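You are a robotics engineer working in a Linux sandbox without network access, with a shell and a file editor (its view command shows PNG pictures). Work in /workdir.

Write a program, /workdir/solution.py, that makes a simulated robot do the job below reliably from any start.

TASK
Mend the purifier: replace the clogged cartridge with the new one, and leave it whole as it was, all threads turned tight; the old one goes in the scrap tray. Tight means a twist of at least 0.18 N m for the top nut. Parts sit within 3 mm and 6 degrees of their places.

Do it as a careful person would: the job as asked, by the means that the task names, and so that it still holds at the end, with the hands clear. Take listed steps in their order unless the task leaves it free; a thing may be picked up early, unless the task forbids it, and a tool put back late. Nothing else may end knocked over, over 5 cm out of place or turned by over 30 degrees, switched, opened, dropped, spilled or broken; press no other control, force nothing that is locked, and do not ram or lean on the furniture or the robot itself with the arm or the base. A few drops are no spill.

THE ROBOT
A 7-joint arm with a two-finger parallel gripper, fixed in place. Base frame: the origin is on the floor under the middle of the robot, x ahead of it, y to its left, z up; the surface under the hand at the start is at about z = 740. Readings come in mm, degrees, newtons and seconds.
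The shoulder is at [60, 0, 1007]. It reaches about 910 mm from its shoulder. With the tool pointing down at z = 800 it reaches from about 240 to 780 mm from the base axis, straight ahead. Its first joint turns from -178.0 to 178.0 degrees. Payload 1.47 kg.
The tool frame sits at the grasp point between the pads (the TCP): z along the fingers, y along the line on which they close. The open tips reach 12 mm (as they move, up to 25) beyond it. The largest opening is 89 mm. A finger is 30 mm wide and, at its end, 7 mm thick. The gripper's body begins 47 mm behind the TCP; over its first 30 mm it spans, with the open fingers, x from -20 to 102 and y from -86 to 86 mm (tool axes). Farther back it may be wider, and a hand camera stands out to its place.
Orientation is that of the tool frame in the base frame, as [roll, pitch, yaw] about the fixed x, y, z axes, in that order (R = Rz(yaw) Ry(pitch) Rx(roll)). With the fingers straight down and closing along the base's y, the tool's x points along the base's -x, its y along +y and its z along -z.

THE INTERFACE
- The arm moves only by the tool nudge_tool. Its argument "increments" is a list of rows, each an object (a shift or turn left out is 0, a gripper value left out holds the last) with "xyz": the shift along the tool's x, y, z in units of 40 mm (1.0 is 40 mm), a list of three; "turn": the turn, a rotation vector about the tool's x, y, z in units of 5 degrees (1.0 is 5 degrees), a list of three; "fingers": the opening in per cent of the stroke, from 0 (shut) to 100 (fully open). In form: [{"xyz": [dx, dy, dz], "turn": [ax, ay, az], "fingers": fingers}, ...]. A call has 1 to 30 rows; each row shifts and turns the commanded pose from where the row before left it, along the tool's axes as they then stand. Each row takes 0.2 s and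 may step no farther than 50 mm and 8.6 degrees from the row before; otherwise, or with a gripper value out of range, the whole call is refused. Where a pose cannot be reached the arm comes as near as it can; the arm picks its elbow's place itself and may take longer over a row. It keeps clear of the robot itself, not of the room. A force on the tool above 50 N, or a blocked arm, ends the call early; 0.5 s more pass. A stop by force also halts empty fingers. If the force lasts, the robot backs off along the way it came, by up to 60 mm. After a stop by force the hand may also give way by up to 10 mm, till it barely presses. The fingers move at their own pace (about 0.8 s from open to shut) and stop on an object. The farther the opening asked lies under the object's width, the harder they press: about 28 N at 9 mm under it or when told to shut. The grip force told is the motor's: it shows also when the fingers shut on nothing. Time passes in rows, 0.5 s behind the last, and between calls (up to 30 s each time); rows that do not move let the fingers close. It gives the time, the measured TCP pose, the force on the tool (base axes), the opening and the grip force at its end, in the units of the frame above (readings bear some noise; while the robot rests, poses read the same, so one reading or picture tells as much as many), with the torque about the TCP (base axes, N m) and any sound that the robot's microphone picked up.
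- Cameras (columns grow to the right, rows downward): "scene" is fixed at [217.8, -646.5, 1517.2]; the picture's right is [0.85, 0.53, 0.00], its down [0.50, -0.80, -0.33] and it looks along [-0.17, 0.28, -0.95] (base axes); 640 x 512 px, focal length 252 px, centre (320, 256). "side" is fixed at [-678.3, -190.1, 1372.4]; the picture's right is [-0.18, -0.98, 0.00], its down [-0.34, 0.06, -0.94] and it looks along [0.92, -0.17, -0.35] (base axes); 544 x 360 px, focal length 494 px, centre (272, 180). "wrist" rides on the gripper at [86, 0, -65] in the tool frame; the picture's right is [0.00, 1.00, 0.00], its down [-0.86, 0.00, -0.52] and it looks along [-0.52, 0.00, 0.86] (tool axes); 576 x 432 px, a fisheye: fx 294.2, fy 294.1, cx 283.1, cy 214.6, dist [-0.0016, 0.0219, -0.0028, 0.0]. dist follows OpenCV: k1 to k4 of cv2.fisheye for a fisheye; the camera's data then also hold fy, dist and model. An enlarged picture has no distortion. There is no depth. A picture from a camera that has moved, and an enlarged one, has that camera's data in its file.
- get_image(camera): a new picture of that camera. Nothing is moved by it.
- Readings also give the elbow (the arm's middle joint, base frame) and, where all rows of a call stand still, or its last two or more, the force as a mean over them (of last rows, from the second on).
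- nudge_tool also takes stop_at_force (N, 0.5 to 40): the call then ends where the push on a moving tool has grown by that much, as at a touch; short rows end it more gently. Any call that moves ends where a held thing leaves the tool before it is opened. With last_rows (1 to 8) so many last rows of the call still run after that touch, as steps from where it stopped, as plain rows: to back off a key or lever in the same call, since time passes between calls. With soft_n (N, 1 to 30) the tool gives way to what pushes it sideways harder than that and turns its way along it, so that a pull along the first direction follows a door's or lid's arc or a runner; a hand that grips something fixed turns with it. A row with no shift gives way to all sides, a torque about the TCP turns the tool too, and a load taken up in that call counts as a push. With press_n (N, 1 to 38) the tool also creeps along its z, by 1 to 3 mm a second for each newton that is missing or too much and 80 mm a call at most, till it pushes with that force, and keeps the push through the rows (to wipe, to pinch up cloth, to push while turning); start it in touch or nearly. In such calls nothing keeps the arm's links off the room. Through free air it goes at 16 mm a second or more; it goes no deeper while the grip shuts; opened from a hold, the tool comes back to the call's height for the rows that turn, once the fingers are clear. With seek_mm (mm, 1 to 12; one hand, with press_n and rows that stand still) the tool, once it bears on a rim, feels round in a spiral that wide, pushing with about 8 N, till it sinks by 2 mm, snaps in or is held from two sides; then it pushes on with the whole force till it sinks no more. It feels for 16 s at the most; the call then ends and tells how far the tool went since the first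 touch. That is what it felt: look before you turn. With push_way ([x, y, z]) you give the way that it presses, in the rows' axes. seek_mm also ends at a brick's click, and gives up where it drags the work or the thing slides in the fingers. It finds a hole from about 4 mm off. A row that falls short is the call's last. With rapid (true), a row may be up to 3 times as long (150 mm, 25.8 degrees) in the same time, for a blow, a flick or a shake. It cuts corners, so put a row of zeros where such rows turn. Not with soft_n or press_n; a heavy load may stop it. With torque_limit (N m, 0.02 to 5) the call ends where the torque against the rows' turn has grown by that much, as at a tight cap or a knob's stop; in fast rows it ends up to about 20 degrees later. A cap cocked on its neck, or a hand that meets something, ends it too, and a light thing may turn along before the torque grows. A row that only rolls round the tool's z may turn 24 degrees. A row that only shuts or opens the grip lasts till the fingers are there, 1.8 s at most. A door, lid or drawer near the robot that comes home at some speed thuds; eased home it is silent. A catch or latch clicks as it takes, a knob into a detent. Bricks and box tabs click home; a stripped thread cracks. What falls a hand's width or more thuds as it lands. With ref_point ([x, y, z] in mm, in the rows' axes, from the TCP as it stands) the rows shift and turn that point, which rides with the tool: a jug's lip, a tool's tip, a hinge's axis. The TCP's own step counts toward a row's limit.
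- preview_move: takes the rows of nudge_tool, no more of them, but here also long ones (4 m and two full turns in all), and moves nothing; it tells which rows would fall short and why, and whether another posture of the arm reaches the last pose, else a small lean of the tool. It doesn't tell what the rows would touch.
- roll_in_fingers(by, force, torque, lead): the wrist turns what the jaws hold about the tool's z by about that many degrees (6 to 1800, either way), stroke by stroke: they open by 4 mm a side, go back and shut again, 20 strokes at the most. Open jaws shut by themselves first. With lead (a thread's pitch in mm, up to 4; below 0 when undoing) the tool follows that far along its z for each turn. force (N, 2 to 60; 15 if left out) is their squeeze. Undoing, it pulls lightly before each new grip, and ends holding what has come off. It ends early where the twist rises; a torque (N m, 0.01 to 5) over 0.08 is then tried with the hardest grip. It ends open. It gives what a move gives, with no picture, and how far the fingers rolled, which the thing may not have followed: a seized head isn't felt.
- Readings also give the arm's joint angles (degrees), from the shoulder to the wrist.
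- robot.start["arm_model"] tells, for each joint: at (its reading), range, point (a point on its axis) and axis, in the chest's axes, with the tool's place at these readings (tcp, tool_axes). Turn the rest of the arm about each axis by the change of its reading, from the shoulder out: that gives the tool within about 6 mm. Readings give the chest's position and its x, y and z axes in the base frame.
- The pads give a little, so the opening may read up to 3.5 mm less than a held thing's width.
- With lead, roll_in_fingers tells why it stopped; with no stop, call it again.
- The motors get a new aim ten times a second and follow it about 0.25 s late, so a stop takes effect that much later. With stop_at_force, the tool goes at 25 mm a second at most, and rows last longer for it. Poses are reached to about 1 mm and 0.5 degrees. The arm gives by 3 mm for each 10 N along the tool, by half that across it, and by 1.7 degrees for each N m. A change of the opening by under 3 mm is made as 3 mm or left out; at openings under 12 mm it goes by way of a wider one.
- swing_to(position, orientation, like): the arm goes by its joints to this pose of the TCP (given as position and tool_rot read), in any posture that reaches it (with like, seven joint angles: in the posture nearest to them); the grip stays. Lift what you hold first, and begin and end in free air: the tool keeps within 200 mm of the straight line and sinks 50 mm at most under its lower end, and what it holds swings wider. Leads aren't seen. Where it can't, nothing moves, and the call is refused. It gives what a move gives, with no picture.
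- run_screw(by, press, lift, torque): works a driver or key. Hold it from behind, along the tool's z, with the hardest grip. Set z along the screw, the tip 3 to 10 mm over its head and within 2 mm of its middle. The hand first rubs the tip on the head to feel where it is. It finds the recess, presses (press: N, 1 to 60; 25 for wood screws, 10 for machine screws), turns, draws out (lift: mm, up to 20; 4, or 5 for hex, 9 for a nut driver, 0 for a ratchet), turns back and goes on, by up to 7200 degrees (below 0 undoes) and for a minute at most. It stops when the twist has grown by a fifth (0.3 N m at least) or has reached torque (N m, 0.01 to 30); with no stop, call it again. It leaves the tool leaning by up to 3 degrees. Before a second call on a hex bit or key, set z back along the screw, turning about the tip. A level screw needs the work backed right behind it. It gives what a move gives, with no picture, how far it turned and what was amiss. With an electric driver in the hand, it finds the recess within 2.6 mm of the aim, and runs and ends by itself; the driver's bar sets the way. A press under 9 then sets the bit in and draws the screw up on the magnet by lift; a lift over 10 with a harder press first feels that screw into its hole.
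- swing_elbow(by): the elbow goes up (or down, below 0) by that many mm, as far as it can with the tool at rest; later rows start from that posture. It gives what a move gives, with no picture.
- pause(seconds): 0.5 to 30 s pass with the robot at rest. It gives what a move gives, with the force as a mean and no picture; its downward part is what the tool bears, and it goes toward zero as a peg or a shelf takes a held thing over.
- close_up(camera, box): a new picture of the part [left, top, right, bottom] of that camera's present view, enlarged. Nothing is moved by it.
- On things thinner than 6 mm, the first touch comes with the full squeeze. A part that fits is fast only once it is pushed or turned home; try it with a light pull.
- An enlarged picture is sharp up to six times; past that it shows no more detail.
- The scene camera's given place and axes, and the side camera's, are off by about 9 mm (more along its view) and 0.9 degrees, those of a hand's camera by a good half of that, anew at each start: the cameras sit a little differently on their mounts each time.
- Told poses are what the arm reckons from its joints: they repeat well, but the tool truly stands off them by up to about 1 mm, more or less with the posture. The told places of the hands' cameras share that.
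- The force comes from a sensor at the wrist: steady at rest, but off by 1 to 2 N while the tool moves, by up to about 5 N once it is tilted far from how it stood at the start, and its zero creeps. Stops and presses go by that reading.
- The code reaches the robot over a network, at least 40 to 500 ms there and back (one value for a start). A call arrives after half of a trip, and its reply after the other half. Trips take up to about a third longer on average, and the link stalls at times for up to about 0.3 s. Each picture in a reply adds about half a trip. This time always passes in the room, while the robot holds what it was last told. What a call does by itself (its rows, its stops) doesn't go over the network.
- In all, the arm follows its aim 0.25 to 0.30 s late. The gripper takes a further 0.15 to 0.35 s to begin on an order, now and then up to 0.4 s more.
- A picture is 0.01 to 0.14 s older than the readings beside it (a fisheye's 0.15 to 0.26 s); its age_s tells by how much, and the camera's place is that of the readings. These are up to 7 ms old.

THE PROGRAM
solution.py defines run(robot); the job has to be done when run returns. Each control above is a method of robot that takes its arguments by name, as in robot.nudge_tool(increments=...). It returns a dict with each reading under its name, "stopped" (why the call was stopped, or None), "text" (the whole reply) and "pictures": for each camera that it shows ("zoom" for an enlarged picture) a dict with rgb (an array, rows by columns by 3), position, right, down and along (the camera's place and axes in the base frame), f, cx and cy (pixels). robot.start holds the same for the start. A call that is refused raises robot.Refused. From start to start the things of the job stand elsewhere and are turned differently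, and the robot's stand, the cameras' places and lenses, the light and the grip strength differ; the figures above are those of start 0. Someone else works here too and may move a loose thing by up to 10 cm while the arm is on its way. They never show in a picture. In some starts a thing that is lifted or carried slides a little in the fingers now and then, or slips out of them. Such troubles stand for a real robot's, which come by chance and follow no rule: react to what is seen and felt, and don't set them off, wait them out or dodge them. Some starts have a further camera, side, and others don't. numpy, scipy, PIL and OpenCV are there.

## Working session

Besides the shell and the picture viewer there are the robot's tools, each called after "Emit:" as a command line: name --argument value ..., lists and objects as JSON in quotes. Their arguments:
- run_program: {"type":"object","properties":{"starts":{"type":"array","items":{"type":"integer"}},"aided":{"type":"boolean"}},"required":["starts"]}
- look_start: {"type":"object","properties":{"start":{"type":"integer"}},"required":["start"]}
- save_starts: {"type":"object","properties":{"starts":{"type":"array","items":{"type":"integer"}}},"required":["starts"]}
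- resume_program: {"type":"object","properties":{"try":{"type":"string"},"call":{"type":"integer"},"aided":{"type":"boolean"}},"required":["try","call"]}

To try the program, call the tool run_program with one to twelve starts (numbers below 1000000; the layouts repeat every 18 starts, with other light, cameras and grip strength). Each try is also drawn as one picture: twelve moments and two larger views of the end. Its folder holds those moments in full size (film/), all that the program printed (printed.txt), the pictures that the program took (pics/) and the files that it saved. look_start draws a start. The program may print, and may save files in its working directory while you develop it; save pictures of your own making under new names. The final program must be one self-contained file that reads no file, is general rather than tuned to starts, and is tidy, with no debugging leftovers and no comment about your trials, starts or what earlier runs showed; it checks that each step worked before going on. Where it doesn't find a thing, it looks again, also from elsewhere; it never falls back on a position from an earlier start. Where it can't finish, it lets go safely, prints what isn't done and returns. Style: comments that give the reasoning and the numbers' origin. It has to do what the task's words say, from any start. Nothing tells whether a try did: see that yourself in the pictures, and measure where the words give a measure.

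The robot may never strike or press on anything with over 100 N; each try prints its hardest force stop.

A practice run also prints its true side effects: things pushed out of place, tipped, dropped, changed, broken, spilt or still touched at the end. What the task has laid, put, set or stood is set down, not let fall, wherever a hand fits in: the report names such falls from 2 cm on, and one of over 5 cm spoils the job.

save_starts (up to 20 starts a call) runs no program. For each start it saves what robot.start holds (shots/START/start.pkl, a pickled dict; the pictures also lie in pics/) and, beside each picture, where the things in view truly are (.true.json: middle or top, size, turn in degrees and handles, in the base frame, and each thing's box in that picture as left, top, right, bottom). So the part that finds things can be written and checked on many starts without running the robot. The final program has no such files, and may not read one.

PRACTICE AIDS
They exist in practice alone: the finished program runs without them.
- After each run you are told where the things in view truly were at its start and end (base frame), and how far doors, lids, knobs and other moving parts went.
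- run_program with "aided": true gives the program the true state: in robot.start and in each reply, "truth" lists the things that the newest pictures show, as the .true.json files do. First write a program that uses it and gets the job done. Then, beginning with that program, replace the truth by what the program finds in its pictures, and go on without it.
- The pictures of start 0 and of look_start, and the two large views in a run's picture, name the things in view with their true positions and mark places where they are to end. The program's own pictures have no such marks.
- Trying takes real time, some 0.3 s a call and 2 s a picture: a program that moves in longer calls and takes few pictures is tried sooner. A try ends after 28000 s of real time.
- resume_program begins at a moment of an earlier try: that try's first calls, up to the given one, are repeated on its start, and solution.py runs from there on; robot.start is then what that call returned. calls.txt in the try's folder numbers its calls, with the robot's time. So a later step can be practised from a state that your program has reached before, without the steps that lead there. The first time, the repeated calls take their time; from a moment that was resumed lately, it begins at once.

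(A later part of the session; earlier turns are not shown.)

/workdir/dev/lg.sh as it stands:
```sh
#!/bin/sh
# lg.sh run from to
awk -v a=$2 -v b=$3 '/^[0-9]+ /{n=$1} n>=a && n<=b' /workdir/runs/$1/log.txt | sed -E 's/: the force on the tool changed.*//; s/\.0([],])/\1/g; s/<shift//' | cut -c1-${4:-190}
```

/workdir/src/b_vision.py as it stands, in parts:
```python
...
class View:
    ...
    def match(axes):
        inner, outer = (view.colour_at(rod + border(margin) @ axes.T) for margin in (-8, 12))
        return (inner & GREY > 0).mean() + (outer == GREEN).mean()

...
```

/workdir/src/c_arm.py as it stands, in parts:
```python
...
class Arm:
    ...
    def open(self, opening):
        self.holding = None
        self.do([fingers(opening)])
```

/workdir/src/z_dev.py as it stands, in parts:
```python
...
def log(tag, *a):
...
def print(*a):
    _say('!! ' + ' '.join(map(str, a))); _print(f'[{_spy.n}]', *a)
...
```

Emit:
run_program --starts '[0,1,3,4,5,6,7,10,12,13,14,17]' --aided true

```text
start 0: the program ran to its end; ended at 1149 s after 357 calls; force stops 0; side effects: none; picture: runs/023_start0/film.png
truly, at the start (base frame, mm): new cartridge middle [208.0, -639.0, 778.0], turned 14.0 degrees; pressure plate middle [465.0, -465.0, 866.0], turned -135.0 degrees; filter housing middle [465.0, -465.0, 836.0], turned -135.0 degrees; top nut middle [465.0, -465.0, 910.0], turned -135.0 degrees; clogged cartridge middle [465.0, -465.0, 818.0], turned -135.0 degrees; scrap tray top [670.0, -260.0, 744.0], turned -135.0 degrees
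truly, at the end (base frame, mm): new cartridge middle [465.0, -465.0, 818.0], turned 0.0 degrees; pressure plate middle [466.0, -464.0, 866.0], turned 164.0 degrees; filter housing middle [466.0, -465.0, 836.0], turned -134.0 degrees; top nut middle [465.0, -465.0, 910.0], turned -165.0 degrees; clogged cartridge middle [671.0, -260.0, 782.0], turned -109.0 degrees; scrap tray top [670.0, -260.0, 744.0], turned -135.0 degrees; purifier base middle [437.0, -508.0, 825.0], turned -135.0 degrees; leaflet middle [672.0, -640.0, 873.0], turned -152.0 degrees; scrap tray middle [670.0, -260.0, 752.0], turned -135.0 degrees
[68] pressure plate: dropped on purpose
[167] new cartridge: dropped on purpose
[229] pressure plate: dropped on purpose
[357] The purifier is mended.
calls 357, real 1449 s

start 1: the program ran to its end; ended at 1067 s after 313 calls; force stops 2, the hardest at 50 N; side effects: none; picture: runs/023_start1/film.png
truly, at the start (base frame, mm): new cartridge middle [231.0, -473.0, 778.0], turned 99.0 degrees; pressure plate middle [394.0, -607.0, 866.0], turned -135.0 degrees; filter housing middle [394.0, -607.0, 836.0], turned -135.0 degrees; top nut middle [394.0, -607.0, 910.0], turned -135.0 degrees; clogged cartridge middle [394.0, -607.0, 818.0], turned -135.0 degrees; scrap tray top [600.0, -402.0, 744.0], turned -135.0 degrees
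truly, at the end (base frame, mm): new cartridge middle [394.0, -607.0, 818.0], turned 108.0 degrees; pressure plate middle [394.0, -607.0, 866.0], turned 161.0 degrees; filter housing middle [295.0, -773.0, 776.0], turned -18.0 degrees; top nut middle [393.0, -449.0, 750.0], turned -128.0 degrees; clogged cartridge middle [599.0, -402.0, 782.0], turned -111.0 degrees; scrap tray top [600.0, -402.0, 744.0], turned -135.0 degrees; purifier base middle [366.0, -650.0, 825.0], turned -135.0 degrees; leaflet middle [569.0, -793.0, 873.0], turned -131.0 degrees
[70] pressure plate: dropped on purpose
[148] pressure plate: dropped on purpose
[190] housing: dropped on purpose
[211] housing: the fingers met something on their way to the housing
[225] housing: the fingers met something on their way to the housing
[236] housing: a move was cut short: stopped in row 3: the force on the tool passed its limit at 50 N (the readings are from after the stop); the commanded pose is now the measured one
[250] housing: the fingers met something on their way to the housing
[262] housing: the fingers met something on their way to the housing
[273] housing: a move was cut short: stopped in row 3: the force on the tool passed its limit at 50 N (the readings are from after the stop); the commanded pose is now the measured one
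[287] housing: the fingers met something on their way to the housing
[299] housing: the fingers met something on their way to the housing
[311] housing: the fingers met something on their way to the housing
[313] Stopped: the housing could not be moved. Not done: fit the housing, fit the top nut, check the result.
calls 313, real 1283 s

start 3: the program ran to its end; ended at 1042 s after 314 calls; force stops 0; side effects: purifier press is still touched; picture: runs/023_start3/film.png
truly, at the start (base frame, mm): new cartridge middle [507.0, -514.0, 778.0], turned -133.0 degrees; pressure plate middle [607.0, -324.0, 866.0], turned -135.0 degrees; filter housing middle [607.0, -324.0, 836.0], turned -135.0 degrees; top nut middle [607.0, -324.0, 910.0], turned -135.0 degrees; clogged cartridge middle [607.0, -324.0, 818.0], turned -135.0 degrees; scrap tray top [812.0, -119.0, 744.0], turned -135.0 degrees
truly, at the end (base frame, mm): new cartridge middle [606.0, -324.0, 818.0], turned 165.0 degrees; pressure plate middle [365.0, -463.0, 989.0], turned -145.0 degrees; filter housing middle [447.0, -303.0, 804.0], turned -142.0 degrees; top nut middle [548.0, -202.0, 750.0], turned -128.0 degrees; clogged cartridge middle [831.0, -121.0, 782.0], turned -111.0 degrees; scrap tray top [816.0, -122.0, 744.0], turned -136.0 degrees; purifier base middle [578.0, -367.0, 825.0], turned -135.0 degrees
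[65] pressure plate: dropped on purpose
[194] pressure plate: dropped on purpose
[214] pressure plate: the fingers met something on their way to the pressure plate
[224] pressure plate: something is in the hand's way
[236] pressure plate: the fingers met something on their way to the pressure plate
[248] pressure plate: the fingers met something on their way to the pressure plate
[258] pressure plate: something is in the hand's way
[271] pressure plate: the fingers met something on their way to the pressure plate
[293] pressure plate: there is nothing under the pressure plate
[300] pressure plate: there is nothing under the pressure plate
[306] pressure plate: there is nothing under the pressure plate
[314] Stopped: the pressure plate could not be moved. Not done: fit the pressure plate, fit the housing, fit the top nut, check the result.
calls 314, real 1311 s

start 4: the program ran to its end; ended at 982 s after 275 calls; force stops 0; side effects: none; picture: runs/023_start4/film.png
truly, at the start (base frame, mm): new cartridge middle [661.0, -229.0, 778.0], turned -34.0 degrees; pressure plate middle [658.0, 100.0, 866.0], turned -90.0 degrees; filter housing middle [658.0, 100.0, 836.0], turned -90.0 degrees; top nut middle [658.0, 100.0, 910.0], turned -90.0 degrees; clogged cartridge middle [658.0, 100.0, 818.0], turned -90.0 degrees; scrap tray top [658.0, 390.0, 744.0], turned -90.0 degrees
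truly, at the end (base frame, mm): new cartridge middle [658.0, 100.0, 818.0], turned -4.0 degrees; pressure plate middle [658.0, 100.0, 866.0], turned -31.0 degrees; filter housing middle [657.0, 100.0, 836.0], turned -90.0 degrees; top nut middle [658.0, 100.0, 910.0], turned -131.0 degrees; clogged cartridge middle [657.0, 388.0, 782.0], turned 174.0 degrees; scrap tray top [658.0, 390.0, 744.0], turned -90.0 degrees; purifier base middle [668.0, 50.0, 825.0], turned -90.0 degrees; leaflet middle [902.0, 171.0, 873.0], turned -101.0 degrees; scrap tray middle [658.0, 390.0, 752.0], turned -90.0 degrees
[63] pressure plate: dropped on purpose
[72] pressure plate: the pressure plate is not where it was
[110] clogged cartridge: dropped on purpose
[196] pressure plate: dropped on purpose
[275] The purifier is mended.
calls 275, real 1343 s

start 5: the program ran to its end; ended at 1692 s after 459 calls; force stops 0; side effects: none; picture: runs/023_start5/film.png
truly, at the start (base frame, mm): new cartridge middle [713.0, -331.0, 778.0], turned -122.0 degrees; pressure plate middle [658.0, 0.0, 866.0], turned -90.0 degrees; filter housing middle [658.0, 0.0, 836.0], turned -90.0 degrees; top nut middle [658.0, 0.0, 910.0], turned -90.0 degrees; clogged cartridge middle [658.0, 0.0, 818.0], turned -90.0 degrees; scrap tray top [658.0, 290.0, 744.0], turned -90.0 degrees
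truly, at the end (base frame, mm): new cartridge middle [658.0, 1.0, 818.0], turned -95.0 degrees; filter housing middle [659.0, 1.0, 836.0], turned -90.0 degrees; top nut middle [658.0, 0.0, 910.0], turned -18.0 degrees; clogged cartridge middle [655.0, 290.0, 782.0], turned -72.0 degrees; scrap tray top [658.0, 290.0, 744.0], turned -90.0 degrees; purifier base middle [668.0, -50.0, 825.0], turned -90.0 degrees; scrap tray middle [658.0, 290.0, 752.0], turned -90.0 degrees; leaflet middle [990.0, 87.0, 873.0], turned -81.0 degrees
[27] top nut: it slipped out of the fingers
[124] pressure plate: dropped on purpose
[203] pressure plate: dropped on purpose
[320] top nut: dropped on purpose
[336] top nut: it slipped out of the fingers
[389] top nut: there is nothing between the fingers
[459] The purifier is mended.
calls 459, real 1925 s

start 6: the program ran to its end; ended at 952 s after 258 calls; force stops 0; side effects: none; picture: runs/023_start6/film.png
truly, at the start (base frame, mm): new cartridge middle [126.0, -536.0, 778.0], turned -58.0 degrees; pressure plate middle [395.0, -536.0, 866.0], turned -135.0 degrees; filter housing middle [395.0, -536.0, 836.0], turned -135.0 degrees; top nut middle [395.0, -536.0, 910.0], turned -135.0 degrees; clogged cartridge middle [395.0, -536.0, 818.0], turned -135.0 degrees; scrap tray top [600.0, -331.0, 744.0], turned -135.0 degrees; purifier base middle [366.0, -579.0, 825.0], turned -135.0 degrees
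truly, at the end (base frame, mm): new cartridge middle [394.0, -536.0, 818.0], turned -33.0 degrees; filter housing middle [395.0, -536.0, 836.0], turned -136.0 degrees; top nut middle [395.0, -536.0, 910.0], turned -146.0 degrees; clogged cartridge middle [599.0, -331.0, 782.0], turned -110.0 degrees; scrap tray top [600.0, -331.0, 744.0], turned -135.0 degrees; purifier base middle [366.0, -579.0, 825.0], turned -135.0 degrees; scrap tray middle [600.0, -331.0, 752.0], turned -135.0 degrees; leaflet middle [615.0, -745.0, 873.0], turned -125.0 degrees
[64] pressure plate: it slipped out of the fingers
[141] pressure plate: it slipped out of the fingers
[205] top nut: dropped on purpose
[258] The purifier is mended.
calls 258, real 1316 s

start 7: the program ran to its end; ended at 722 s after 227 calls; force stops 0; side effects: none; picture: runs/023_start7/film.png
truly, at the start (base frame, mm): new cartridge middle [718.0, -246.0, 778.0], turned 154.0 degrees; pressure plate middle [708.0, 50.0, 866.0], turned -90.0 degrees; filter housing middle [708.0, 50.0, 836.0], turned -90.0 degrees; top nut middle [708.0, 50.0, 910.0], turned -90.0 degrees; clogged cartridge middle [708.0, 50.0, 818.0], turned -90.0 degrees; scrap tray top [708.0, 340.0, 744.0], turned -90.0 degrees
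truly, at the end (base frame, mm): new cartridge middle [707.0, 50.0, 818.0], turned 179.0 degrees; pressure plate middle [695.0, 293.0, 767.0], turned 150.0 degrees; filter housing middle [548.0, -10.0, 804.0], turned -103.0 degrees; top nut middle [588.0, 124.0, 750.0], turned -83.0 degrees; clogged cartridge middle [708.0, 340.0, 782.0], turned -67.0 degrees; scrap tray top [708.0, 340.0, 744.0], turned -90.0 degrees
[40] housing: it slipped out of the fingers
[80] pressure plate: dropped on purpose
[191] pressure plate: dropped on purpose
[227] Stopped: the pressure plate was not found. Not done: fit the pressure plate, fit the housing, fit the top nut, check the result.
calls 227, real 1004 s

start 10: the program ran to its end; ended at 1050 s after 339 calls; force stops 0; side effects: purifier housing on the floor; picture: runs/023_start10/film.png
truly, at the start (base frame, mm): new cartridge middle [470.0, -223.0, 778.0], turned -62.0 degrees; pressure plate middle [658.0, 100.0, 866.0], turned -90.0 degrees; filter housing middle [658.0, 100.0, 836.0], turned -90.0 degrees; top nut middle [658.0, 100.0, 910.0], turned -90.0 degrees; clogged cartridge middle [658.0, 100.0, 818.0], turned -90.0 degrees; scrap tray top [658.0, 390.0, 744.0], turned -90.0 degrees
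truly, at the end (base frame, mm): new cartridge middle [658.0, 101.0, 818.0], turned -24.0 degrees; pressure plate middle [657.0, 101.0, 866.0], turned -144.0 degrees; filter housing middle [1076.0, 522.0, 36.0], turned -16.0 degrees; top nut middle [538.0, 161.0, 750.0], turned -86.0 degrees; clogged cartridge middle [659.0, 390.0, 782.0], turned -67.0 degrees; scrap tray top [659.0, 390.0, 744.0], turned -89.0 degrees; purifier base middle [668.0, 50.0, 825.0], turned -90.0 degrees; leaflet middle [900.0, 173.0, 873.0], turned -102.0 degrees; scrap tray middle [659.0, 390.0, 752.0], turned -89.0 degrees
[66] pressure plate: dropped on purpose
[213] pressure plate: dropped on purpose
[254] housing: dropped on purpose
[297] housing: the fingers did not close on the housing
[339] Stopped: the housing was not found. Not done: fit the housing, fit the top nut, check the result.
calls 339, real 1369 s

start 12: the program ran to its end; ended at 1175 s after 362 calls; force stops 0; side effects: none; picture: runs/023_start12/film.png
truly, at the start (base frame, mm): new cartridge middle [245.0, -629.0, 778.0], turned 10.0 degrees; pressure plate middle [430.0, -501.0, 866.0], turned -135.0 degrees; filter housing middle [430.0, -501.0, 836.0], turned -135.0 degrees; top nut middle [430.0, -501.0, 910.0], turned -135.0 degrees; clogged cartridge middle [430.0, -501.0, 818.0], turned -135.0 degrees; scrap tray top [635.0, -296.0, 744.0], turned -135.0 degrees; purifier base middle [401.0, -543.0, 825.0], turned -135.0 degrees
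truly, at the end (base frame, mm): new cartridge middle [429.0, -501.0, 818.0], turned 30.0 degrees; pressure plate middle [429.0, -501.0, 866.0], turned 50.0 degrees; filter housing middle [430.0, -501.0, 836.0], turned -135.0 degrees; top nut middle [430.0, -501.0, 910.0], turned -164.0 degrees; clogged cartridge middle [634.0, -294.0, 782.0], turned 130.0 degrees; scrap tray top [635.0, -296.0, 744.0], turned -135.0 degrees; purifier base middle [401.0, -543.0, 825.0], turned -135.0 degrees; leaflet middle [699.0, -636.0, 873.0], turned -151.0 degrees; scrap tray middle [635.0, -296.0, 752.0], turned -135.0 degrees
[69] pressure plate: dropped on purpose
[151] clogged cartridge: dropped on purpose
[230] pressure plate: dropped on purpose
[362] The purifier is mended.
calls 362, real 1542 s

start 13: the program ran to its end; ended at 767 s after 255 calls; force stops 0; side effects: none; picture: runs/023_start13/film.png
truly, at the start (base frame, mm): new cartridge middle [204.0, -651.0, 778.0], turned -138.0 degrees; pressure plate middle [465.0, -536.0, 866.0], turned -135.0 degrees; filter housing middle [465.0, -536.0, 836.0], turned -135.0 degrees; top nut middle [465.0, -536.0, 910.0], turned -135.0 degrees; clogged cartridge middle [465.0, -536.0, 818.0], turned -135.0 degrees; scrap tray top [670.0, -331.0, 744.0], turned -135.0 degrees
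truly, at the end (base frame, mm): new cartridge middle [465.0, -536.0, 818.0], turned -113.0 degrees; pressure plate middle [465.0, -536.0, 866.0], turned -105.0 degrees; filter housing middle [315.0, -834.0, 776.0], turned 96.0 degrees; top nut middle [465.0, -398.0, 750.0], turned -120.0 degrees; clogged cartridge middle [669.0, -331.0, 782.0], turned -107.0 degrees; scrap tray top [670.0, -331.0, 744.0], turned -135.0 degrees; leaflet middle [590.0, -808.0, 873.0], turned -142.0 degrees; purifier base middle [437.0, -579.0, 825.0], turned -135.0 degrees
[44] housing: it slipped out of the fingers
[88] pressure plate: dropped on purpose
[122] clogged cartridge: it slipped out of the fingers
[136] clogged cartridge: it slipped out of the fingers
[197] pressure plate: dropped on purpose
[242] housing: dropped on purpose
[255] Stopped: the housing is out of reach. Not done: fit the housing, fit the top nut, check the result.
calls 255, real 1082 s

start 14: the program ran to its end; ended at 712 s after 234 calls; force stops 0; side effects: purifier press on the floor; picture: runs/023_start14/film.png
truly, at the start (base frame, mm): new cartridge middle [134.0, -687.0, 778.0], turned -55.0 degrees; filter housing middle [394.0, -536.0, 836.0], turned -135.0 degrees; top nut middle [394.0, -536.0, 910.0], turned -135.0 degrees; clogged cartridge middle [394.0, -536.0, 818.0], turned -135.0 degrees; scrap tray top [600.0, -331.0, 744.0], turned -135.0 degrees
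truly, at the end (base frame, mm): new cartridge middle [394.0, -537.0, 818.0], turned -29.0 degrees; pressure plate middle [-599.0, -13.0, 16.0], turned -41.0 degrees; filter housing middle [254.0, -477.0, 804.0], turned -146.0 degrees; top nut middle [392.0, -395.0, 750.0], turned -125.0 degrees; clogged cartridge middle [599.0, -331.0, 782.0], turned -109.0 degrees; scrap tray top [600.0, -331.0, 744.0], turned -135.0 degrees
[68] pressure plate: dropped on purpose
[175] pressure plate: dropped on purpose
[204] pressure plate: it slipped out of the fingers
[234] Stopped: the pressure plate was not found. Not done: fit the pressure plate, fit the housing, fit the top nut, check the result.
calls 234, real 975 s

start 17: the program ran to its end; ended at 1498 s after 519 calls; force stops 0; side effects: none; picture: runs/023_start17/film.png
truly, at the start (base frame, mm): new cartridge middle [534.0, -209.0, 778.0], turned 169.0 degrees; pressure plate middle [708.0, -150.0, 866.0], turned -90.0 degrees; filter housing middle [708.0, -150.0, 836.0], turned -90.0 degrees; top nut middle [708.0, -150.0, 910.0], turned -90.0 degrees; clogged cartridge middle [708.0, -150.0, 818.0], turned -90.0 degrees; scrap tray top [708.0, 140.0, 744.0], turned -90.0 degrees
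truly, at the end (base frame, mm): new cartridge middle [709.0, -150.0, 818.0], turned 180.0 degrees; pressure plate middle [709.0, -150.0, 866.0], turned -64.0 degrees; filter housing middle [709.0, -149.0, 836.0], turned -87.0 degrees; top nut middle [638.0, -226.0, 757.0], turned 64.0 degrees; clogged cartridge middle [705.0, 139.0, 782.0], turned -65.0 degrees; scrap tray top [708.0, 140.0, 744.0], turned -90.0 degrees; purifier base middle [718.0, -201.0, 825.0], turned -90.0 degrees; leaflet middle [1004.0, -123.0, 873.0], turned -76.0 degrees
[27] top nut: it slipped out of the fingers
[160] pressure plate: dropped on purpose
[271] pressure plate: dropped on purpose
[378] top nut: dropped on purpose
[399] top nut: the fingers met something on their way to the top nut
[412] top nut: the fingers met something on their way to the top nut
[427] top nut: something is in the hand's way
[446] top nut: the fingers met something on their way to the top nut
[461] top nut: something is in the hand's way
[474] top nut: the fingers met something on their way to the top nut
[492] top nut: the fingers did not close on the top nut
[506] top nut: the fingers met something on their way to the top nut
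[517] top nut: something is in the hand's way
[519] Stopped: the top nut could not be moved. Not done: fit the top nut, check the result.
calls 519, real 1623 s
```

```bash
cd /workdir && cat > dev/lp.sh <<'EOF'
#!/bin/sh
# lp.sh run from to partprefix
/workdir/dev/lg.sh $1 $2 $3 400 | grep -v 'find None' | sed -E 's/<+(_sab|<module).* p=/ p=/; s/ stopped in row/ row/; s/array//g; s/(get_image|close_up) [^ ]+ .*('"$4"' \[[^;]*)(;.*|$)/\1 \2/; s/t=[0-9.]+ //' | grep -vE '^[0-9]+ (move<(rise|travel<look|travel<straighten)|open|swing|roll<)|^  find' | cut -c1-170
EOF
chmod +x dev/lp.sh; dev/lp.sh 023_start3 194 216 press; echo ...; dev/lp.sh 023_start3 272 314 press
```

```text
194 move<f p=[646.8, -102.7, 1026] F=[-0.5, -1.2, -0.8] w=88.0   
!! pressure plate: dropped on purpose
202 feel<travel<look_down<search<locate p=[605.5, -95.3, 1000.1] F=[-0.5, -0.9, -0.6] w=88.0   
203 get_image press [761, -135, 756] T168
206 feel<travel<look_down<locate<take p=[722.2, -124.7, 999.1] F=[-0.2, -1.4, -0.5] w=88.0   
207 get_image press [761, -135, 756] T168
  located pressure plate (([ 761.6, -132.8,  759.9]), ([ 0., -0., -1.]), 1.0)
  grip pressure plate [ 761.6 -132.8  764.8] [ 0. -0. -1.] False 6.00
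208 move<travel<pick<take p=[551.4, -93.1, 999.3] F=[-0.4, -1.5, -0.8] w=88.0   
209 move<travel<pick<take p=[550.8, -93, 950.4] F=[-0.5, -1.2, -0.8] w=64.0   
210 feel<travel<pick<take p=[744.3, -128.5, 949] F=[-0.4, -0.9, -0.5] w=64.0   
211 feel<travel<pick<take p=[761.8, -133.1, 805] F=[-0.5, -1.1, -0.6] w=64.0   
212 move<settle<pick<take p=[760.7, -132.9, 792.7] F=[-0.5, -1.2, -1] w=64.0   
213 move<settle<pick<take p=[762, -132.8, 793] F=[-0.4, -1.2, -0.7] w=64.0   
214 feel<pick<take p=[762.4, -133, 785.6] F=[-0.7, -1.3, 0] w=64.0 row 3
!! pressure plate: the fingers met something on their way to the pressure plate
...
276 feel<travel<look_down<search<locate p=[723.6, -125.8, 999] F=[-1.1, -0.9, -0.6] w=88.8   
277 get_image press [764, -135, 756] T168
  located pressure plate (([ 765.3, -133. ,  759.9]), ([ 0., -0., -1.]), 0.99)
  grip pressure plate [ 762. -129.  769.] [ 0.3 -0.3 -0.9] False 11.00
278 move<travel<pick<take p=[551.3, -92.9, 999.4] F=[-1.2, -1, -0.7] w=88.8   
279 move<travel<pick<take p=[551.5, -89.9, 950.2] F=[-0.9, -0.8, -0.2] w=64.0   
280 feel<travel<pick<take p=[762.4, -129, 949.9] F=[-0.7, -1.1, -0.5] w=64.0   
281 feel<travel<pick<take p=[762.1, -128.2, 804.8] F=[-0.8, -1.1, -0.5] w=64.0   
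282 move<settle<pick<take p=[761.6, -129.6, 793.5] F=[-0.9, -1.1, -0.5] w=64.0   
283 move<settle<pick<take p=[762, -128.1, 792.3] F=[-0.8, -1.1, -0.7] w=64.0   
284 move<settle<pick<take p=[762.2, -129, 792.1] F=[-0.7, -1.2, -0.8] w=64.0   
285 feel<pick<take p=[761.9, -129, 769.8] F=[-0.8, -0.9, -0.2] w=64.0   
286 close<pick<take p=[762.1, -128.9, 771.9] F=[0, -1, 2] w=46.4   
287 feel<pick<take p=[761.3, -128.7, 776.1] F=[-0.6, -1.1, -0.8] w=46.4   
289 move<travel<carry<set_down<put_aside p=[551.5, -89.6, 952.7] F=[-0.8, -1.3, -0.8] w=46.4   
290 move<travel<carry<set_down<put_aside p=[334.9, -416.3, 952] F=[-0.9, -1, -0.9] w=46.4   
291 feel<travel<carry<set_down<put_aside p=[358.3, -448.1, 953.5] F=[-1, -1.3, -0.6] w=46.4   
292 feel<travel<carry<set_down<put_aside p=[358.2, -447.9, 951.3] F=[-0.8, -1.5, -0.6] w=46.4    OOR
293 feel<lower<set_down<put_aside<take p=[358.4, -448.9, 765] F=[-0.7, -1.1, 0.6] w=46.4   
!! pressure plate: there is nothing under the pressure plate
295 move<travel<carry<set_down<put_aside p=[337.5, -416.3, 951.5] F=[-1, -1.1, -0.3] w=46.4   
297 move<travel<carry<set_down<put_aside p=[335.9, -417.4, 951.9] F=[-0.7, -1.4, -0.7] w=46.4   
298 feel<travel<carry<set_down<put_aside p=[357.2, -449.8, 951.2] F=[-0.8, -1.3, -0.9] w=46.4   
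299 feel<travel<carry<set_down<put_aside p=[358.1, -449.2, 805.5] F=[-0.5, -1.5, -0.8] w=46.4   
300 feel<lower<set_down<put_aside<take p=[357.7, -449.9, 764.9] F=[-0.6, -2, 1.3] w=46.4   
!! pressure plate: there is nothing under the pressure plate
302 move<travel<carry<set_down<put_aside p=[336.4, -418, 950.7] F=[-0.9, -1.1, -0.6] w=46.4   
303 move<travel<carry<set_down<put_aside p=[335.3, -417.1, 951.8] F=[-0.9, -1, -0.4] w=46.4   
304 feel<travel<carry<set_down<put_aside p=[357.2, -448.9, 952.4] F=[-0.6, -1.1, -0.8] w=46.4   
305 feel<travel<carry<set_down<put_aside p=[357.6, -449.7, 805.3] F=[-0.7, -1.1, -0.6] w=46.4   
306 feel<lower<set_down<put_aside<take p=[357.6, -450, 764.7] F=[-0.6, -1.5, 2] w=46.4   
!! pressure plate: there is nothing under the pressure plate
308 move<travel<carry<set_down<put_aside p=[336, -417, 951.3] F=[-1, -1.2, -1] w=46.4   
309 move<travel<carry<set_down<put_aside p=[336.2, -417, 952.4] F=[-0.8, -1.6, -0.8] w=46.4   
310 feel<travel<carry<set_down<put_aside p=[357.1, -449.4, 951.7] F=[-0.8, -1.2, -0.4] w=46.4   
311 feel<travel<carry<set_down<put_aside p=[356.8, -450, 805.5] F=[-0.8, -1, -0.9] w=46.4   
312 feel<lower<set_down<put_aside<give_up p=[357.1, -450.5, 764.8] F=[-1, -2.2, 2.1] w=46.4   
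313 feel<lower<lower_here<give_up p=[357, -450.4, 764.8] F=[-0.6, -2.9, 3.7] w=46.4   
!! Stopped: the pressure plate could not be moved. Not done: fit the pressure plate, fit the housing, fit the top nut, check the result.
```

```bash
cd /workdir && dev/lp.sh 023_start1 190 237 filte; echo ==== 17;  dev/lp.sh 023_start17 378 430 'top n'; echo ==== 10; dev/lp.sh 023_start10 254 305 filte
```

```text
190 move<f p=[173.4, -587.5, 1043.8] F=[-0.8, 0.4, -0.3] w=87.9   
!! housing: dropped on purpose
198 feel<travel<look_down<search<locate p=[165.3, -546.1, 999.3] F=[-0.3, 0.2, -0.7] w=87.9   
199 get_image filte [295, -773, 776] T90
202 feel<travel<look_down<locate<take p=[278.4, -682.2, 999.9] F=[0.1, 0.2, -1] w=87.9   
203 get_image filte [295, -773, 776] T90
  located housing (([ 315.2, -713.1,  774.9]), ([-0.3, -0.9, -0. ]), 0.89)
  grip housing [ 311.4 -724.5  774.9] [-0.1 -0.4 -0.9] False 9
204 move<travel<pick<take p=[212.2, -475.7, 999.1] F=[-0.6, 0.4, -0.6] w=87.9   
205 move<travel<pick<take p=[223.9, -472.1, 949.7] F=[-0.4, 0.7, -1] w=87.9   
206 feel<travel<pick<take p=[311.3, -724.3, 947.3] F=[-0.4, 0.7, -1.1] w=87.9   
207 feel<travel<pick<take p=[310.9, -724.8, 856.8] F=[0.2, 0.9, -0.7] w=87.9   
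208 move<settle<pick<take p=[311.9, -723.7, 847.3] F=[-1.7, 4.1, 3.8] w=87.9   
209 move<settle<pick<take p=[312, -723.6, 847.2] F=[-4.5, 11.6, 8.2] w=87.9   
210 move<settle<pick<take p=[312.4, -725, 847.5] F=[-4, 13.7, 11.5] w=87.9   
211 feel<pick<take p=[311.7, -725.3, 847.9] F=[-3.1, 6.6, 2.1] w=87.9 row 4
!! housing: the fingers met something on their way to the housing
216 feel<travel<look_down<search<locate p=[282.9, -733.6, 999.4] F=[-0.5, 0.5, -0.7] w=87.9   
217 get_image filte [295, -773, 776] T90
  located housing (([ 315.8, -713.4,  774.9]), ([-0.3, -0.9, -0. ]), 0.79)
  grip housing [ 312.  -724.8  774.9] [-0.1 -0.4 -0.9] False 9
218 move<travel<pick<take p=[205.2, -478, 998.4] F=[-0.3, 0.6, -1.1] w=87.9   
219 move<travel<pick<take p=[224.2, -472.3, 949.7] F=[-0.5, 0.7, -1] w=87.9   
220 feel<travel<pick<take p=[312, -724.9, 948.6] F=[-0.5, 0.5, -0.8] w=87.9   
221 feel<travel<pick<take p=[311.9, -725.1, 856.1] F=[-0.3, 0.8, -0.6] w=87.9   
222 move<settle<pick<take p=[312.7, -724.1, 847] F=[-1.3, 3.1, 3.6] w=87.9   
223 move<settle<pick<take p=[312.5, -724.1, 847.1] F=[-3.3, 10, 6.7] w=87.9   
224 move<settle<pick<take p=[312.7, -724.6, 847.6] F=[-4.7, 13, 11.1] w=87.9   
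225 feel<pick<take p=[313, -724.7, 847.4] F=[-2.8, 4.2, 2.4] w=87.9 row 3
!! housing: the fingers met something on their way to the housing
230 feel<travel<look_down<search<locate p=[283.1, -733, 998.1] F=[-0.2, 0.4, -1.1] w=87.9   
231 get_image filte [295, -773, 776] T90
  located housing (([ 315.6, -713.2,  774.9]), ([-0.3, -0.9, -0. ]), 0.83)
  grip housing [ 311.8 -724.6  774.9] [-0.1 -0.4 -0.9] False 9
232 move<travel<pick<take p=[205.8, -479, 999.2] F=[0.1, 0.3, -0.8] w=87.9   
233 move<travel<pick<take p=[224.3, -472.5, 948.8] F=[-0.1, 0.6, -0.7] w=87.9   
234 feel<travel<pick<take p=[310.8, -724.9, 947.6] F=[-0.2, 0.7, -0.8] w=87.9   
235 feel<travel<pick<take p=[311.7, -724.1, 855.8] F=[-0.4, 0.8, -1] w=87.9   
236 move<settle<pick<take p=[310.8, -723.9, 847.2] F=[-0.2, 0.8, 0.1] w=87.9 row 3: the force on the tool passed its limit at 50 N (the readings are from af  
!! housing: a move was cut short: row 3: the force on the tool passed its limit at 50 N (the readings are from after the stop); the commanded pose is now the measured one
==== 17
378 move<f p=[548.7, -330.3, 1024.3] F=[-0.4, -0.2, -0.1] w=88.4   
!! top nut: dropped on purpose
386 feel<travel<look_down<search<locate p=[513.8, -306.5, 999] F=[-0.5, -0.3, -0.1] w=88.4   
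387 get_image top n [638, -252, 757] T90
390 feel<travel<look_down<locate<take p=[608.6, -237.1, 998.7] F=[-0.5, -0.2, -0.1] w=88.4   
391 get_image top n [638, -252, 757] T90
  located top nut (([ 734.9, -241.8,  788.6]), ([ 0.2, -1. ,  0. ]), 0.88)
  grip top nut [ 736.9 -253.1  797.6] [ 0. -0. -1.] False 6
392 move<travel<pick<take p=[519, -197.9, 998.8] F=[-0.3, -0.5, -0.2] w=88.4   
393 move<travel<pick<take p=[528.4, -175.2, 949.7] F=[-0.1, -0.3, -0.3] w=51.2   
394 feel<travel<pick<take p=[708.7, -241.8, 948.3] F=[-0.2, -0.1, -0.4] w=51.2   
395 feel<travel<pick<take p=[730.7, -251.4, 851.1] F=[-0.1, -0.1, -0.3] w=51.2   
396 move<settle<pick<take p=[734.7, -251.5, 838.8] F=[-0.1, -0.3, -0.4] w=51.2   
397 move<settle<pick<take p=[734.8, -251.6, 839.1] F=[-0.1, -0.3, -0.4] w=51.2    OOR
398 move<settle<pick<take p=[734.7, -252.6, 838.2] F=[1.5, -1.1, 0.9] w=51.2   
399 feel<pick<take p=[735.1, -252.7, 838.3] F=[1.3, -0.3, 0.6] w=51.2 row 3
!! top nut: the fingers met something on their way to the top nut
404 feel<travel<look_down<search<locate p=[696.8, -237.4, 999.9] F=[-0.3, -0.4, -0.2] w=88.8   
405 get_image top n [638, -252, 757] T90
  located top nut (([ 647.5, -259.3,  756.6]), ([-0.8,  0.6,  0. ]), 0.77)
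  grip top nut [ 632.5 -247.5  769.8] [ 0.4 -0.3 -0.9] False 0
406 move<travel<pick<take p=[528.6, -174.1, 1000.2] F=[-0.4, -0.4, -0.2] w=88.8   
408 move<travel<pick<take p=[518.4, -198.1, 949.3] F=[-0.2, -0.5, -0.1] w=50.8   
409 feel<travel<pick<take p=[633.1, -248.1, 949.9] F=[-0.4, -0.1, -0.3] w=50.8   
410 feel<travel<pick<take p=[631.7, -247.5, 818.8] F=[-0.3, -0.2, -0.2] w=50.8   
411 move<settle<pick<take p=[632.7, -247.7, 806.8] F=[-0.4, -0.2, -0.3] w=50.8   
412 feel<pick<take p=[632.5, -247.8, 797.1] F=[-1.8, -0.6, 0.2] w=50.8 row 3
!! top nut: the fingers met something on their way to the top nut
418 feel<travel<look_down<search<locate p=[601.3, -236.5, 998.7] F=[-0.5, -0.5, -0.5] w=88.8   
419 get_image top n [638, -252, 757] T90
422 feel<travel<look_down<locate<take p=[624.8, -122.1, 999.2] F=[-0.4, -0.2, -0.4] w=88.8   
423 get_image top n [638, -252, 757] T90
  located top nut (([ 727.1, -246.4,  788.6]), ([0.8, 0.6, 0. ]), 0.79)
  grip top nut [ 731.5 -243.2  801.7] [ 0.3  0.2 -0.9] False 9
424 move<travel<pick<take p=[548.7, -105.3, 998.9] F=[-0.2, -0.5, -0.4] w=88.8   
425 move<travel<pick<take p=[530.6, -169.2, 949.5] F=[-0.2, -0.4, -0.2] w=50.8   
426 feel<travel<pick<take p=[730.5, -244.1, 949.3] F=[-0.4, -0.5, -0.5] w=50.8   
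427 feel<travel<pick<take p=[733.4, -242.2, 888.8] F=[1.1, -0.1, -1] w=50.8 row 4
!! top nut: something is in the hand's way
==== 10
254 move<f p=[538.8, -59, 1014] F=[0.8, 0.4, 0.4] w=88.3   
!! housing: dropped on purpose
259 get_image filte [1076, 522, 36] T90
262 get_image filte [1076, 522, 36] T90
265 feel<travel<look_down<search<locate p=[609.7, 92.8, 1169.8] F=[0.8, -0.4, -0.7] w=88.3   
266 get_image filte [1076, 522, 36] T90
269 get_image filte [1076, 522, 36] T90
272 feel<travel<look_down<locate<take p=[689.3, -17.3, 999.2] F=[0.8, -0.6, -0.5] w=88.3   
273 get_image filte [1076, 522, 36] T90
276 get_image filte [1076, 522, 36] T90
279 get_image filte [1076, 522, 36] T90
282 get_image filte [1076, 522, 36] T90
285 get_image filte [1076, 522, 36] T90
288 feel<travel<look_down<locate<take p=[595.3, 141.4, 999.9] F=[1, -0.7, -0.6] w=88.3   
289 get_image filte [1076, 522, 36] T90
  located housing (([644.3, 260.2, 775.3]), ([ 0., -1.,  0.]), 0.67)
  grip housing [644.4 248.2 775.3] [ 0.  -0.4 -0.9] False 9
290 move<travel<pick<take p=[543.5, 127.6, 1000.3] F=[0.9, -0.5, -0.7] w=88.3   
292 move<travel<pick<take p=[520.2, 194.9, 949.1] F=[0.2, -0.7, -0.2] w=88.3   
293 feel<travel<pick<take p=[644.1, 248.8, 948.1] F=[0.3, -0.5, -0.1] w=88.3   
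294 feel<travel<pick<take p=[643.8, 248.4, 856.8] F=[0.3, -0.6, -0.2] w=88.3   
295 move<settle<pick<take p=[644.8, 247.8, 844.5] F=[0.3, -0.5, -0.2] w=88.3   
296 feel<pick<take p=[644, 248.7, 775.4] F=[0.2, -0.5, -0.2] w=88.3   
297 close<pick<take p=[644, 248.8, 775.5] F=[0.2, -0.4, 0] w=0.0   
!! housing: the fingers did not close on the housing
```

```bash
cd /workdir && python3 - <<'EOF'
import pickle,glob,re,numpy as np
names={'top nut':'top nut','housing':'filter housing','pressure plate':'pressure plate','clogged cartridge':'clogged cartridge','new cartridge':'new cartridge'}
for f in sorted(glob.glob('runs/02[1-3]_start*/log.txt')+glob.glob('runs/016_start*/log.txt')):
    L=open(f).read().split('\n')
    if not any('slipped' in l for l in L): continue
    st,calls=pickle.load(open(f.replace('log.txt','calls.pkl'),'rb'))
    last=None; proper=None
    for l in L:
        m=re.match(r'(\d+) ',l)
        if m: last=(int(m.group(1)),l)
        if l.startswith('  grip'): proper='True' in l
        if l.startswith('!!') and 'slipped' in l:
            part=l[3:].split(':')[0]; n=last[0]; r=calls[n-1][2]
            got=None
            for c in calls[n:n+40]:
                if c[0] in('get_image','close_up'):
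                    t=[t for t in c[2].get('truth',[]) if t['name']==names.get(part)]
                    if t: got=t[0]; break
            print(f[5:-8],part[:8],'P' if proper else 'n','<'.join(calls[n-1][3][1:4]),np.round(r['position']).astype(int),'->',got and (np.round(got['centre']).astype(int).tolist(),got.get('tilt')))
EOF
```

```text
016_start11 new cart n travel<carry<thread_on [ 240 -591  940] -> ([250, -585, 778], 0)
016_start11 pressure n travel<carry<thread_on [ 414 -386  957] -> ([433, -359, 750], 0)
016_start11 housing n travel<carry<thread_on [ 316 -464 1021] -> ([259, -445, 804], 0)
016_start13 pressure n travel<carry<put_aside [ 406 -245  954] -> ([398, -273, 750], 0)
016_start15 top nut n travel<carry<put_aside [531 269 947] -> ([538, 283, 750], 0)
016_start15 clogged  n travel<carry<scrap [ 329  469 1002] -> ([299, 459, 765], 90)
016_start6 pressure n travel<carry<put_aside [ 377 -259  953] -> ([377, -296, 750], 0)
016_start8 housing n travel<carry<thread_on [ 538 -218 1021] -> ([472, -265, 776], 90)
021_start13 clogged  P draw_off<pick<take [ 464 -537  951] -> ([465, -537, 818], 0)
021_start14 housing P travel<carry<put_aside [ 226 -406 1020] -> ([220, -401, 804], 0)
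021_start14 top nut P rise<travel<carry [ 393 -393  868] -> ([396, -415, 750], 0)
021_start6 housing P travel<carry<set_down [ 255 -474  882] -> ([255, -475, 804], 0)
021_start7 pressure P travel<carry<set_down [ 567 -152  877] -> ([568, -151, 750], 0)
021_start7 housing P rise<travel<carry [ 548  -11 1007] -> ([543, -23, 804], 0)
022_start15 pressure P rise<travel<carry [768 -37 860] -> ([768, -41, 750], 0)
022_start15 pressure P rise<travel<carry [768 -42 955] -> ([770, -41, 750], 0)
022_start16 top nut P travel<f<shift [ 498  394 1016] -> ([562, 271, 750], 180)
022_start16 pressure n travel<carry<set_down [445 151 950] -> ([477, 70, 750], 180)
022_start16 pressure n rise<travel<carry [368 471 899] -> ([415, 547, 750], 0)
022_start16 new cart n travel<carry<set_down [558 -64 950] -> ([312, 66, 765], 90)
022_start16 new cart n travel<carry<set_down [554  19 918] -> ([713, -35, 765], 90)
022_start16 new cart n rise<travel<carry [ 567 -145  957] -> ([754, -187, 765], 90)
022_start16 new cart P rise<travel<carry [558  21 940] -> ([558, 23, 778], 180)
022_start2 housing n rise<travel<carry [ 393 -347  919] -> ([329, -387, 776], 90)
022_start2 housing P rise<travel<carry [ 519 -193  948] -> ([519, -189, 804], 0)
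022_start2 new cart n travel<carry<set_down [493 228 988] -> ([642, 436, 765], 90)
022_start2 housing P rise<travel<carry [ 518 -110  974] -> ([515, -110, 804], 0)
022_start5 top nut n travel<carry<set_down [ 490 -103  956] -> ([565, -133, 750], 0)
022_start8 housing P travel<carry<set_down [ 526 -109  947] -> ([619, -131, 776], 90)
022_start8 clogged  P travel<carry<scrap [ 313 -373 1002] -> ([306, -336, 765], 90)
023_start13 housing P travel<carry<set_down [ 324 -477  897] -> ([325, -478, 804], 0)
023_start13 clogged  P draw_off<pick<take [ 464 -537  950] -> ([465, -536, 818], 0)
023_start13 clogged  P draw_off<pick<take [ 464 -537  950] -> ([465, -536, 818], 0)
023_start14 pressure n travel<carry<set_down [  55 -493  951] -> ([-599, -13, 16], 125)
023_start17 top nut P travel<carry<set_down [608 -50 899] -> ([689, 28, 750], 180)
023_start5 top nut P travel<carry<set_down [538  80 950] -> ([536, 126, 750], 180)
023_start5 top nut n rise<travel<carry [570 192 853] -> ([574, 203, 750], 180)
023_start6 pressure P travel<f<shift [ 614 -154 1024] -> ([599, -170, 750], 0)
023_start6 pressure P f<shift<_sab_shift [  35 -475  841] -> ([3, -450, 750], 0)
023_start7 housing P draw_off<pick<take [707  50 977] -> ([708, 49, 836], 0)
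```

```bash
cd /workdir && dev/lp.sh 023_start5 372 412 'top n'; echo ==== ; dev/lp.sh 022_start16 556 584 filte; echo; dev/lp.sh 023_start4 63 76 press
```

```text
372 feel<pick<take p=[519.2, -219, 766.7] F=[-0.2, -0.5, -0.1] w=51.8   
373 close<pick<take p=[519.2, -219.1, 766.9] F=[-0.2, -0.7, 0.4] w=35.3   
374 feel<pick<take p=[518.9, -219.8, 773.2] F=[-0.6, -0.8, -0.4] w=35.3   
376 move<travel<carry<thread_on<f p=[584.8, 0, 950.5] F=[-0.6, -0.5, 0.2] w=35.3   
377 close_up top n [584, 1, 933] T179
378 close_up top n [584, 1, 933] T179
  hold top nut: same d=[ 4.4 -0.4 -5.2] tip=0.0 m=0.50 | moved d=[-1.2 -0.4  5.4] tip=-3.4 m=0.91
380 move<travel<carry<thread_on<f p=[658.7, -0.4, 954.3] F=[-0.5, -0.9, -0.2] w=35.3   
381 move<settle<thread_on<f p=[657.9, -0.6, 951.5] F=[-0.6, -0.8, -0.2] w=35.3   
382 feel<lower<thread_on<f p=[658.3, -0.5, 938.3] F=[-0.8, -0.6, 0.7] w=35.3 row 11
  gap top nut -1.01
384 move<settle<screw<thread_on<f p=[658.9, -0.2, 933.7] F=[-0.7, -0.9, 0.2] w=51.1   
385 twist<screw<thread_on<f p=[658.8, -0.6, 932.2] F=[-0.9, -0.6, -0.1] w=14.0   
  roll 613.00 7
386 twist<screw<thread_on<f p=[658.8, -0.3, 933.5] F=[-0.4, -0.9, 0.2] w=14.4   
  roll 850.00 7
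387 twist<screw<thread_on<f p=[658.6, -0.2, 933] F=[-0.4, -1, 0.1] w=14.4   
  roll 711.00 7
388 twist<screw<thread_on<f p=[658.3, -0.1, 936.1] F=[-0.3, -0.9, 0.1] w=14.0 it turns too hard, or the strokes slip, at about 0.10 N m  
  roll 343.00 6
389 twist<screw<thread_on<f p=[658.3, -0.1, 936.1] F=[-0.4, -0.9, 0.2] w=0.0 the jaws are shut, and hold nothing  
!! top nut: there is nothing between the fingers
395 feel<travel<look_down<search<locate p=[617.6, 0.1, 1000.9] F=[-0.6, -0.7, 0] w=88.9   
396 get_image top n [870, 32, 750]
399 feel<travel<look_down<search<locate p=[616.6, -0.5, 1170.4] F=[-0.5, -0.7, 0] w=88.9   
400 get_image top n [870, 32, 750]
403 feel<travel<look_down<locate<take p=[828.9, 29.6, 1001] F=[-0.7, -0.7, 0.1] w=88.9   
404 get_image top n [870, 32, 750]
  located top nut (([870.4,  31.4, 740.7]), ([0., 0., 1.]), 0.96)
  grip top nut [867.8  33.5 770.5] [ 0.6 -0.4 -0.7] False 8.00
405 move<travel<pick<take p=[559.2, 20.5, 1001.3] F=[-0.8, -1, 0.1] w=88.9   
407 move<travel<pick<take p=[559.6, 20.7, 950.2] F=[-0.6, -0.8, -0.4] w=51.8   
408 feel<travel<pick<take p=[867.1, 33.3, 950.3] F=[-0.8, -0.5, -0.2] w=51.8   
409 feel<travel<pick<take p=[867.4, 33.1, 805.2] F=[-1.2, -0.5, -0.2] w=51.8   
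410 close_up top n [870, 32, 750]
411 move<settle<pick<take p=[868, 34.1, 793.8] F=[-0.8, -0.8, -0.2] w=51.8   
412 feel<pick<take p=[868.1, 33.1, 770.1] F=[-0.8, -0.6, -0.1] w=51.8   
====
556 move<settle<pick<take p=[500.5, 380.3, 900.2] F=[0.1, -0.3, -0.8] w=88.8   
557 move<settle<pick<take p=[499.9, 380.7, 900.2] F=[0.3, -0.4, -0.8] w=88.8   
558 feel<pick<take p=[499.7, 381.4, 838.9] F=[0.3, -0.8, -0.8] w=88.8   
559 close<pick<take p=[499.9, 381.1, 839.3] F=[0.2, -0.5, -0.5] w=70.3   
560 feel<pick<take p=[499.5, 381, 844.8] F=[0.1, -0.5, -2.1] w=70.3   
562 move<travel<carry<thread_on<f p=[587.9, 175.8, 1019.9] F=[0, -0.6, -2.2] w=70.3   
563 close_up filte [586, 177, 981] T1
564 close_up filte [586, 177, 981] T1
  hold housing: same d=[-2.6 -0.9  2.3] tip=0.0 m=0.88 | moved d=[-1.2 -1.   2.9] tip=0.8 m=0.89
565 move<travel<carry<thread_on<f p=[659.2, 199.7, 1020.1] F=[-0.4, -0.6, -1.9] w=70.3   
566 move<settle<thread_on<f p=[659, 200.1, 1018.8] F=[0, -0.8, -1.7] w=70.3   
567 feel<lower<thread_on<f p=[659.4, 199.9, 875.8] F=[0.9, -1, -1.8] w=70.3 row 13
  gap housing 4.45
568 feel<lower<thread_on<f p=[659.4, 200.3, 874.4] F=[0.2, -1, -0.6] w=70.3 row 6
  gap housing 2.98
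569 seek<thread_on<f p=[659.5, 200.4, 874.3] F=[-1.4, -9.6, 7.7] w=70.3  [0.1, 0.1, -0.1] 
570 move<seek<thread_on<f p=[659.6, 200.4, 874.2] F=[0.6, -9.3, 4] w=70.3   
571 feel<lower<thread_on<f p=[659.3, 200.3, 874.3] F=[-0.3, -1.7, 0.3] w=70.3 row 3
  gap housing 2.73
572 close_up filte [658, 201, 836]
  hold housing: same d=[-1.5 -0.8  2.6] tip=0.0 m=0.88 | moved d=[-2.4 -0.8  2.3] tip=-0.4 m=0.88
573 move<draw_off<thread_on<f p=[659.8, 200.9, 1018.2] F=[-0.1, -0.3, -1.8] w=70.3   
574 close_up filte [658, 201, 980]
  hold housing: same d=[-2.2 -0.7  2.1] tip=0.0 m=0.94 | moved d=[-2.7 -0.7  1.9] tip=-0.3 m=0.93
576 move<travel<carry<put_aside<thread_on p=[464.6, 16.5, 1020.5] F=[0.2, -0.1, -1.7] w=70.3   
577 get_image filte [463, 17, 982]
578 move<travel<carry<set_down<put_aside p=[539, 19.7, 1020] F=[0.3, -0.4, -1.6] w=70.3   
579 feel<travel<carry<set_down<put_aside p=[538.7, 20.2, 874.5] F=[0.4, -0.3, -1.4] w=70.3   
580 feel<lower<set_down<put_aside<thread_on p=[539.3, 20.3, 842.1] F=[0.3, 0.2, -0.1] w=70.3 row 13
  gap housing 2.60
583 close_up filte [536, 21, 804]
!! housing: the housing did not go down over the rod

63 move<f p=[438.8, 340, 994.1] F=[0.5, 0, 0.4] w=88.9   
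!! pressure plate: dropped on purpose
67 get_image press [487, 295, 750]
  located pressure plate (([487.8, 294.9, 739.4]), ([0., 0., 1.]), 0.9)
  grip pressure plate [487.8 294.9 774.4] [ 0.4  0.3 -0.9] True 0.00
68 move<travel<pick<take p=[406.9, 312, 999] F=[0.9, -0.4, 1.2] w=88.9   
69 move<travel<pick<take p=[472, 283.7, 949.3] F=[0.7, -0.3, 1.3] w=42.4   
70 feel<travel<pick<take p=[488, 294.9, 949.5] F=[0.7, -0.4, 1.3] w=42.4   
71 feel<travel<pick<take p=[487.2, 294.6, 805.3] F=[0.7, -0.2, 1.4] w=42.4   
72 close_up press [504, 232, 750]
!! pressure plate: the pressure plate is not where it was
```

```bash
cd /workdir && dev/lg.sh 023_start5 336 371 300 | grep -E 'get_image|close_up|located|any_way|  find \[|grip|!!|gap' | sed -E 's/array//g; s/(get_image|close_up) ([^ ]+) .*(top n \[[^;]*)(;.*|$)/\1 \2 \3/' | cut -c1-170; echo; for f in runs/02[23]_start*; do python3 - $f <<'EOF'
import sys,re
L=open(sys.argv[1]+'/log.txt').read().split('\n'); t=None
for l in L:
    m=re.match(r'(\d+) get_image.*top n \[[^\]]*\]( T\d+)?',l)
    if m: t=(m.group(1),m.group(2))
    if l.startswith('  located top nut'):
        z=re.findall(r'array\(\[([^\]]*)\]',l)[1].split(',')[2]
        print(sys.argv[1][5:],t[0],t[1] or ' T0',z.strip(),l.split(',')[-1],end=' | ')
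EOF
done
```

```text
!! top nut: it slipped out of the fingers
345 get_image wide<look_down<search<locate<take top n [574, 203, 750] T180
  find [660.7   0.5 740.7] 0.66
  find_any_way_up [575.6 202.7 760.3] axis [0, -0, -1] 0.85 n88
  located top nut (([575.6, 202.7, 760.3]), ([ 0., -0., -1.]), 0.85)
  find [656.2 290.2 744.7] 0.91
  grip top nut [567.8 195.8 771.2] [ 0.3  0.3 -0.9] False 10.00
  gap top nut 0.34
365 get_image wide<look_down<search<locate<take top n [519, -219, 750] T180
  find [657.7  -0.6 740.7] 0.62
  find_any_way_up [ 518.9 -219.6  740.7] axis [0, 0, 1] 1.00 n38
  located top nut (([ 518.9, -219.6,  740.7]), ([0., 0., 1.]), 1.0)
  grip top nut [ 518.9 -219.6  767.2] [ 0. -0. -1.] True 0.00
370 close_up zoom<sight<pick<take top n [519, -219, 750] T180
  find [ 520.2 -219.7  740.7] 0.93

022_start0 35  T180 -1.  0.99) | 022_start0 54  T90 0.  0.94) | 022_start0 74  T0 1.  1.0) | 022_start0 345  T0 1.  1.0) | 022_start1 34  T90 0.  0.97) | 022_start1 53  T0 1.  1.0) | 022_start10 33  T180 -1.  0.89) | 022_start10 52  T180 -1.  0.94) | 022_start10 67  T90 0.  0.92) | 022_start10 85  T0 1.  1.0) | 022_start12 35  T0 -0.  0.79) | 022_start12 55  T90 -0.  0.98) | 022_start12 76  T0 1.  1.0) | 022_start15 334  T0 1.  1.0) | 022_start16 32  T180 -1.  0.96) | 022_start16 50  T90 0.  0.97) | 022_start16 69  T0 1.  0.97) | 022_start16 611  T0 1.  1.0) | 022_start2 33  T90 0.  0.96) | 022_start2 52  T0 1.  1.0) | 022_start2 400  T0 1.  1.0) | 022_start3 31  T180 -1.  0.91) | 022_start3 50  T90 0.  0.94) | 022_start3 69  T0 1.  0.92) | 022_start4 32  T0 1.  0.96) | 022_start5 31  T90 -0.  0.75) | 022_start5 48  T0 1.  0.85) | 022_start8 31  T0 1.  1.0) | 022_start8 422  T0 1.  1.0) | 022_start9 37  T180 -1.  1.0) | 022_start9 52  T90 0.  0.93) | 022_start9 68  T0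 1.  1.0) | 022_start9 349  T0 1.  1.0) | 023_start0 328  T0 1.  1.0) | 023_start12 330  T0 1.  1.0) | 023_start17 37  T180 -1.  0.94) | 023_start17 62  T180 -1.  0.98) | 023_start17 87  T90 0.  0.98) | 023_start17 110  T0 1.  1.0) | 023_start17 363  T0 1.  1.0) | 023_start17 391  T90 0.  0.88) | 023_start17 405  T90 0.  0.77) | 023_start17 423  T90 0.  0.79) | 023_start17 437  T90 0.  0.79) | 023_start17 457  T90 -0.  0.7) | 023_start17 467  T90 0.  0.83) | 023_start17 485  T90 0.  0.72) | 023_start17 498  T90 0.  0.77) | 023_start17 512  T90 0.  0.79) | 023_start4 245  T0 1.  1.0) | 023_start5 31  T180 -1.  0.94) | 023_start5 54  T90 0.  0.93) | 023_start5 76  T0 1.  1.0) | 023_start5 304  T0 1.  1.0) | 023_start5 325  T180 -1.  0.93) | 023_start5 345  T180 -1.  0.85) | 023_start5 365  T180 1.  1.0) | 023_start5 404  T0 1.  0.96) | 023_start5 430  T0 1.  1.0) | 023_start6 192  T0 1.  1.0) | 023_start6 209  T90 0.  0.96) | 023_start6 227  T0 1.  1.0) | 
```

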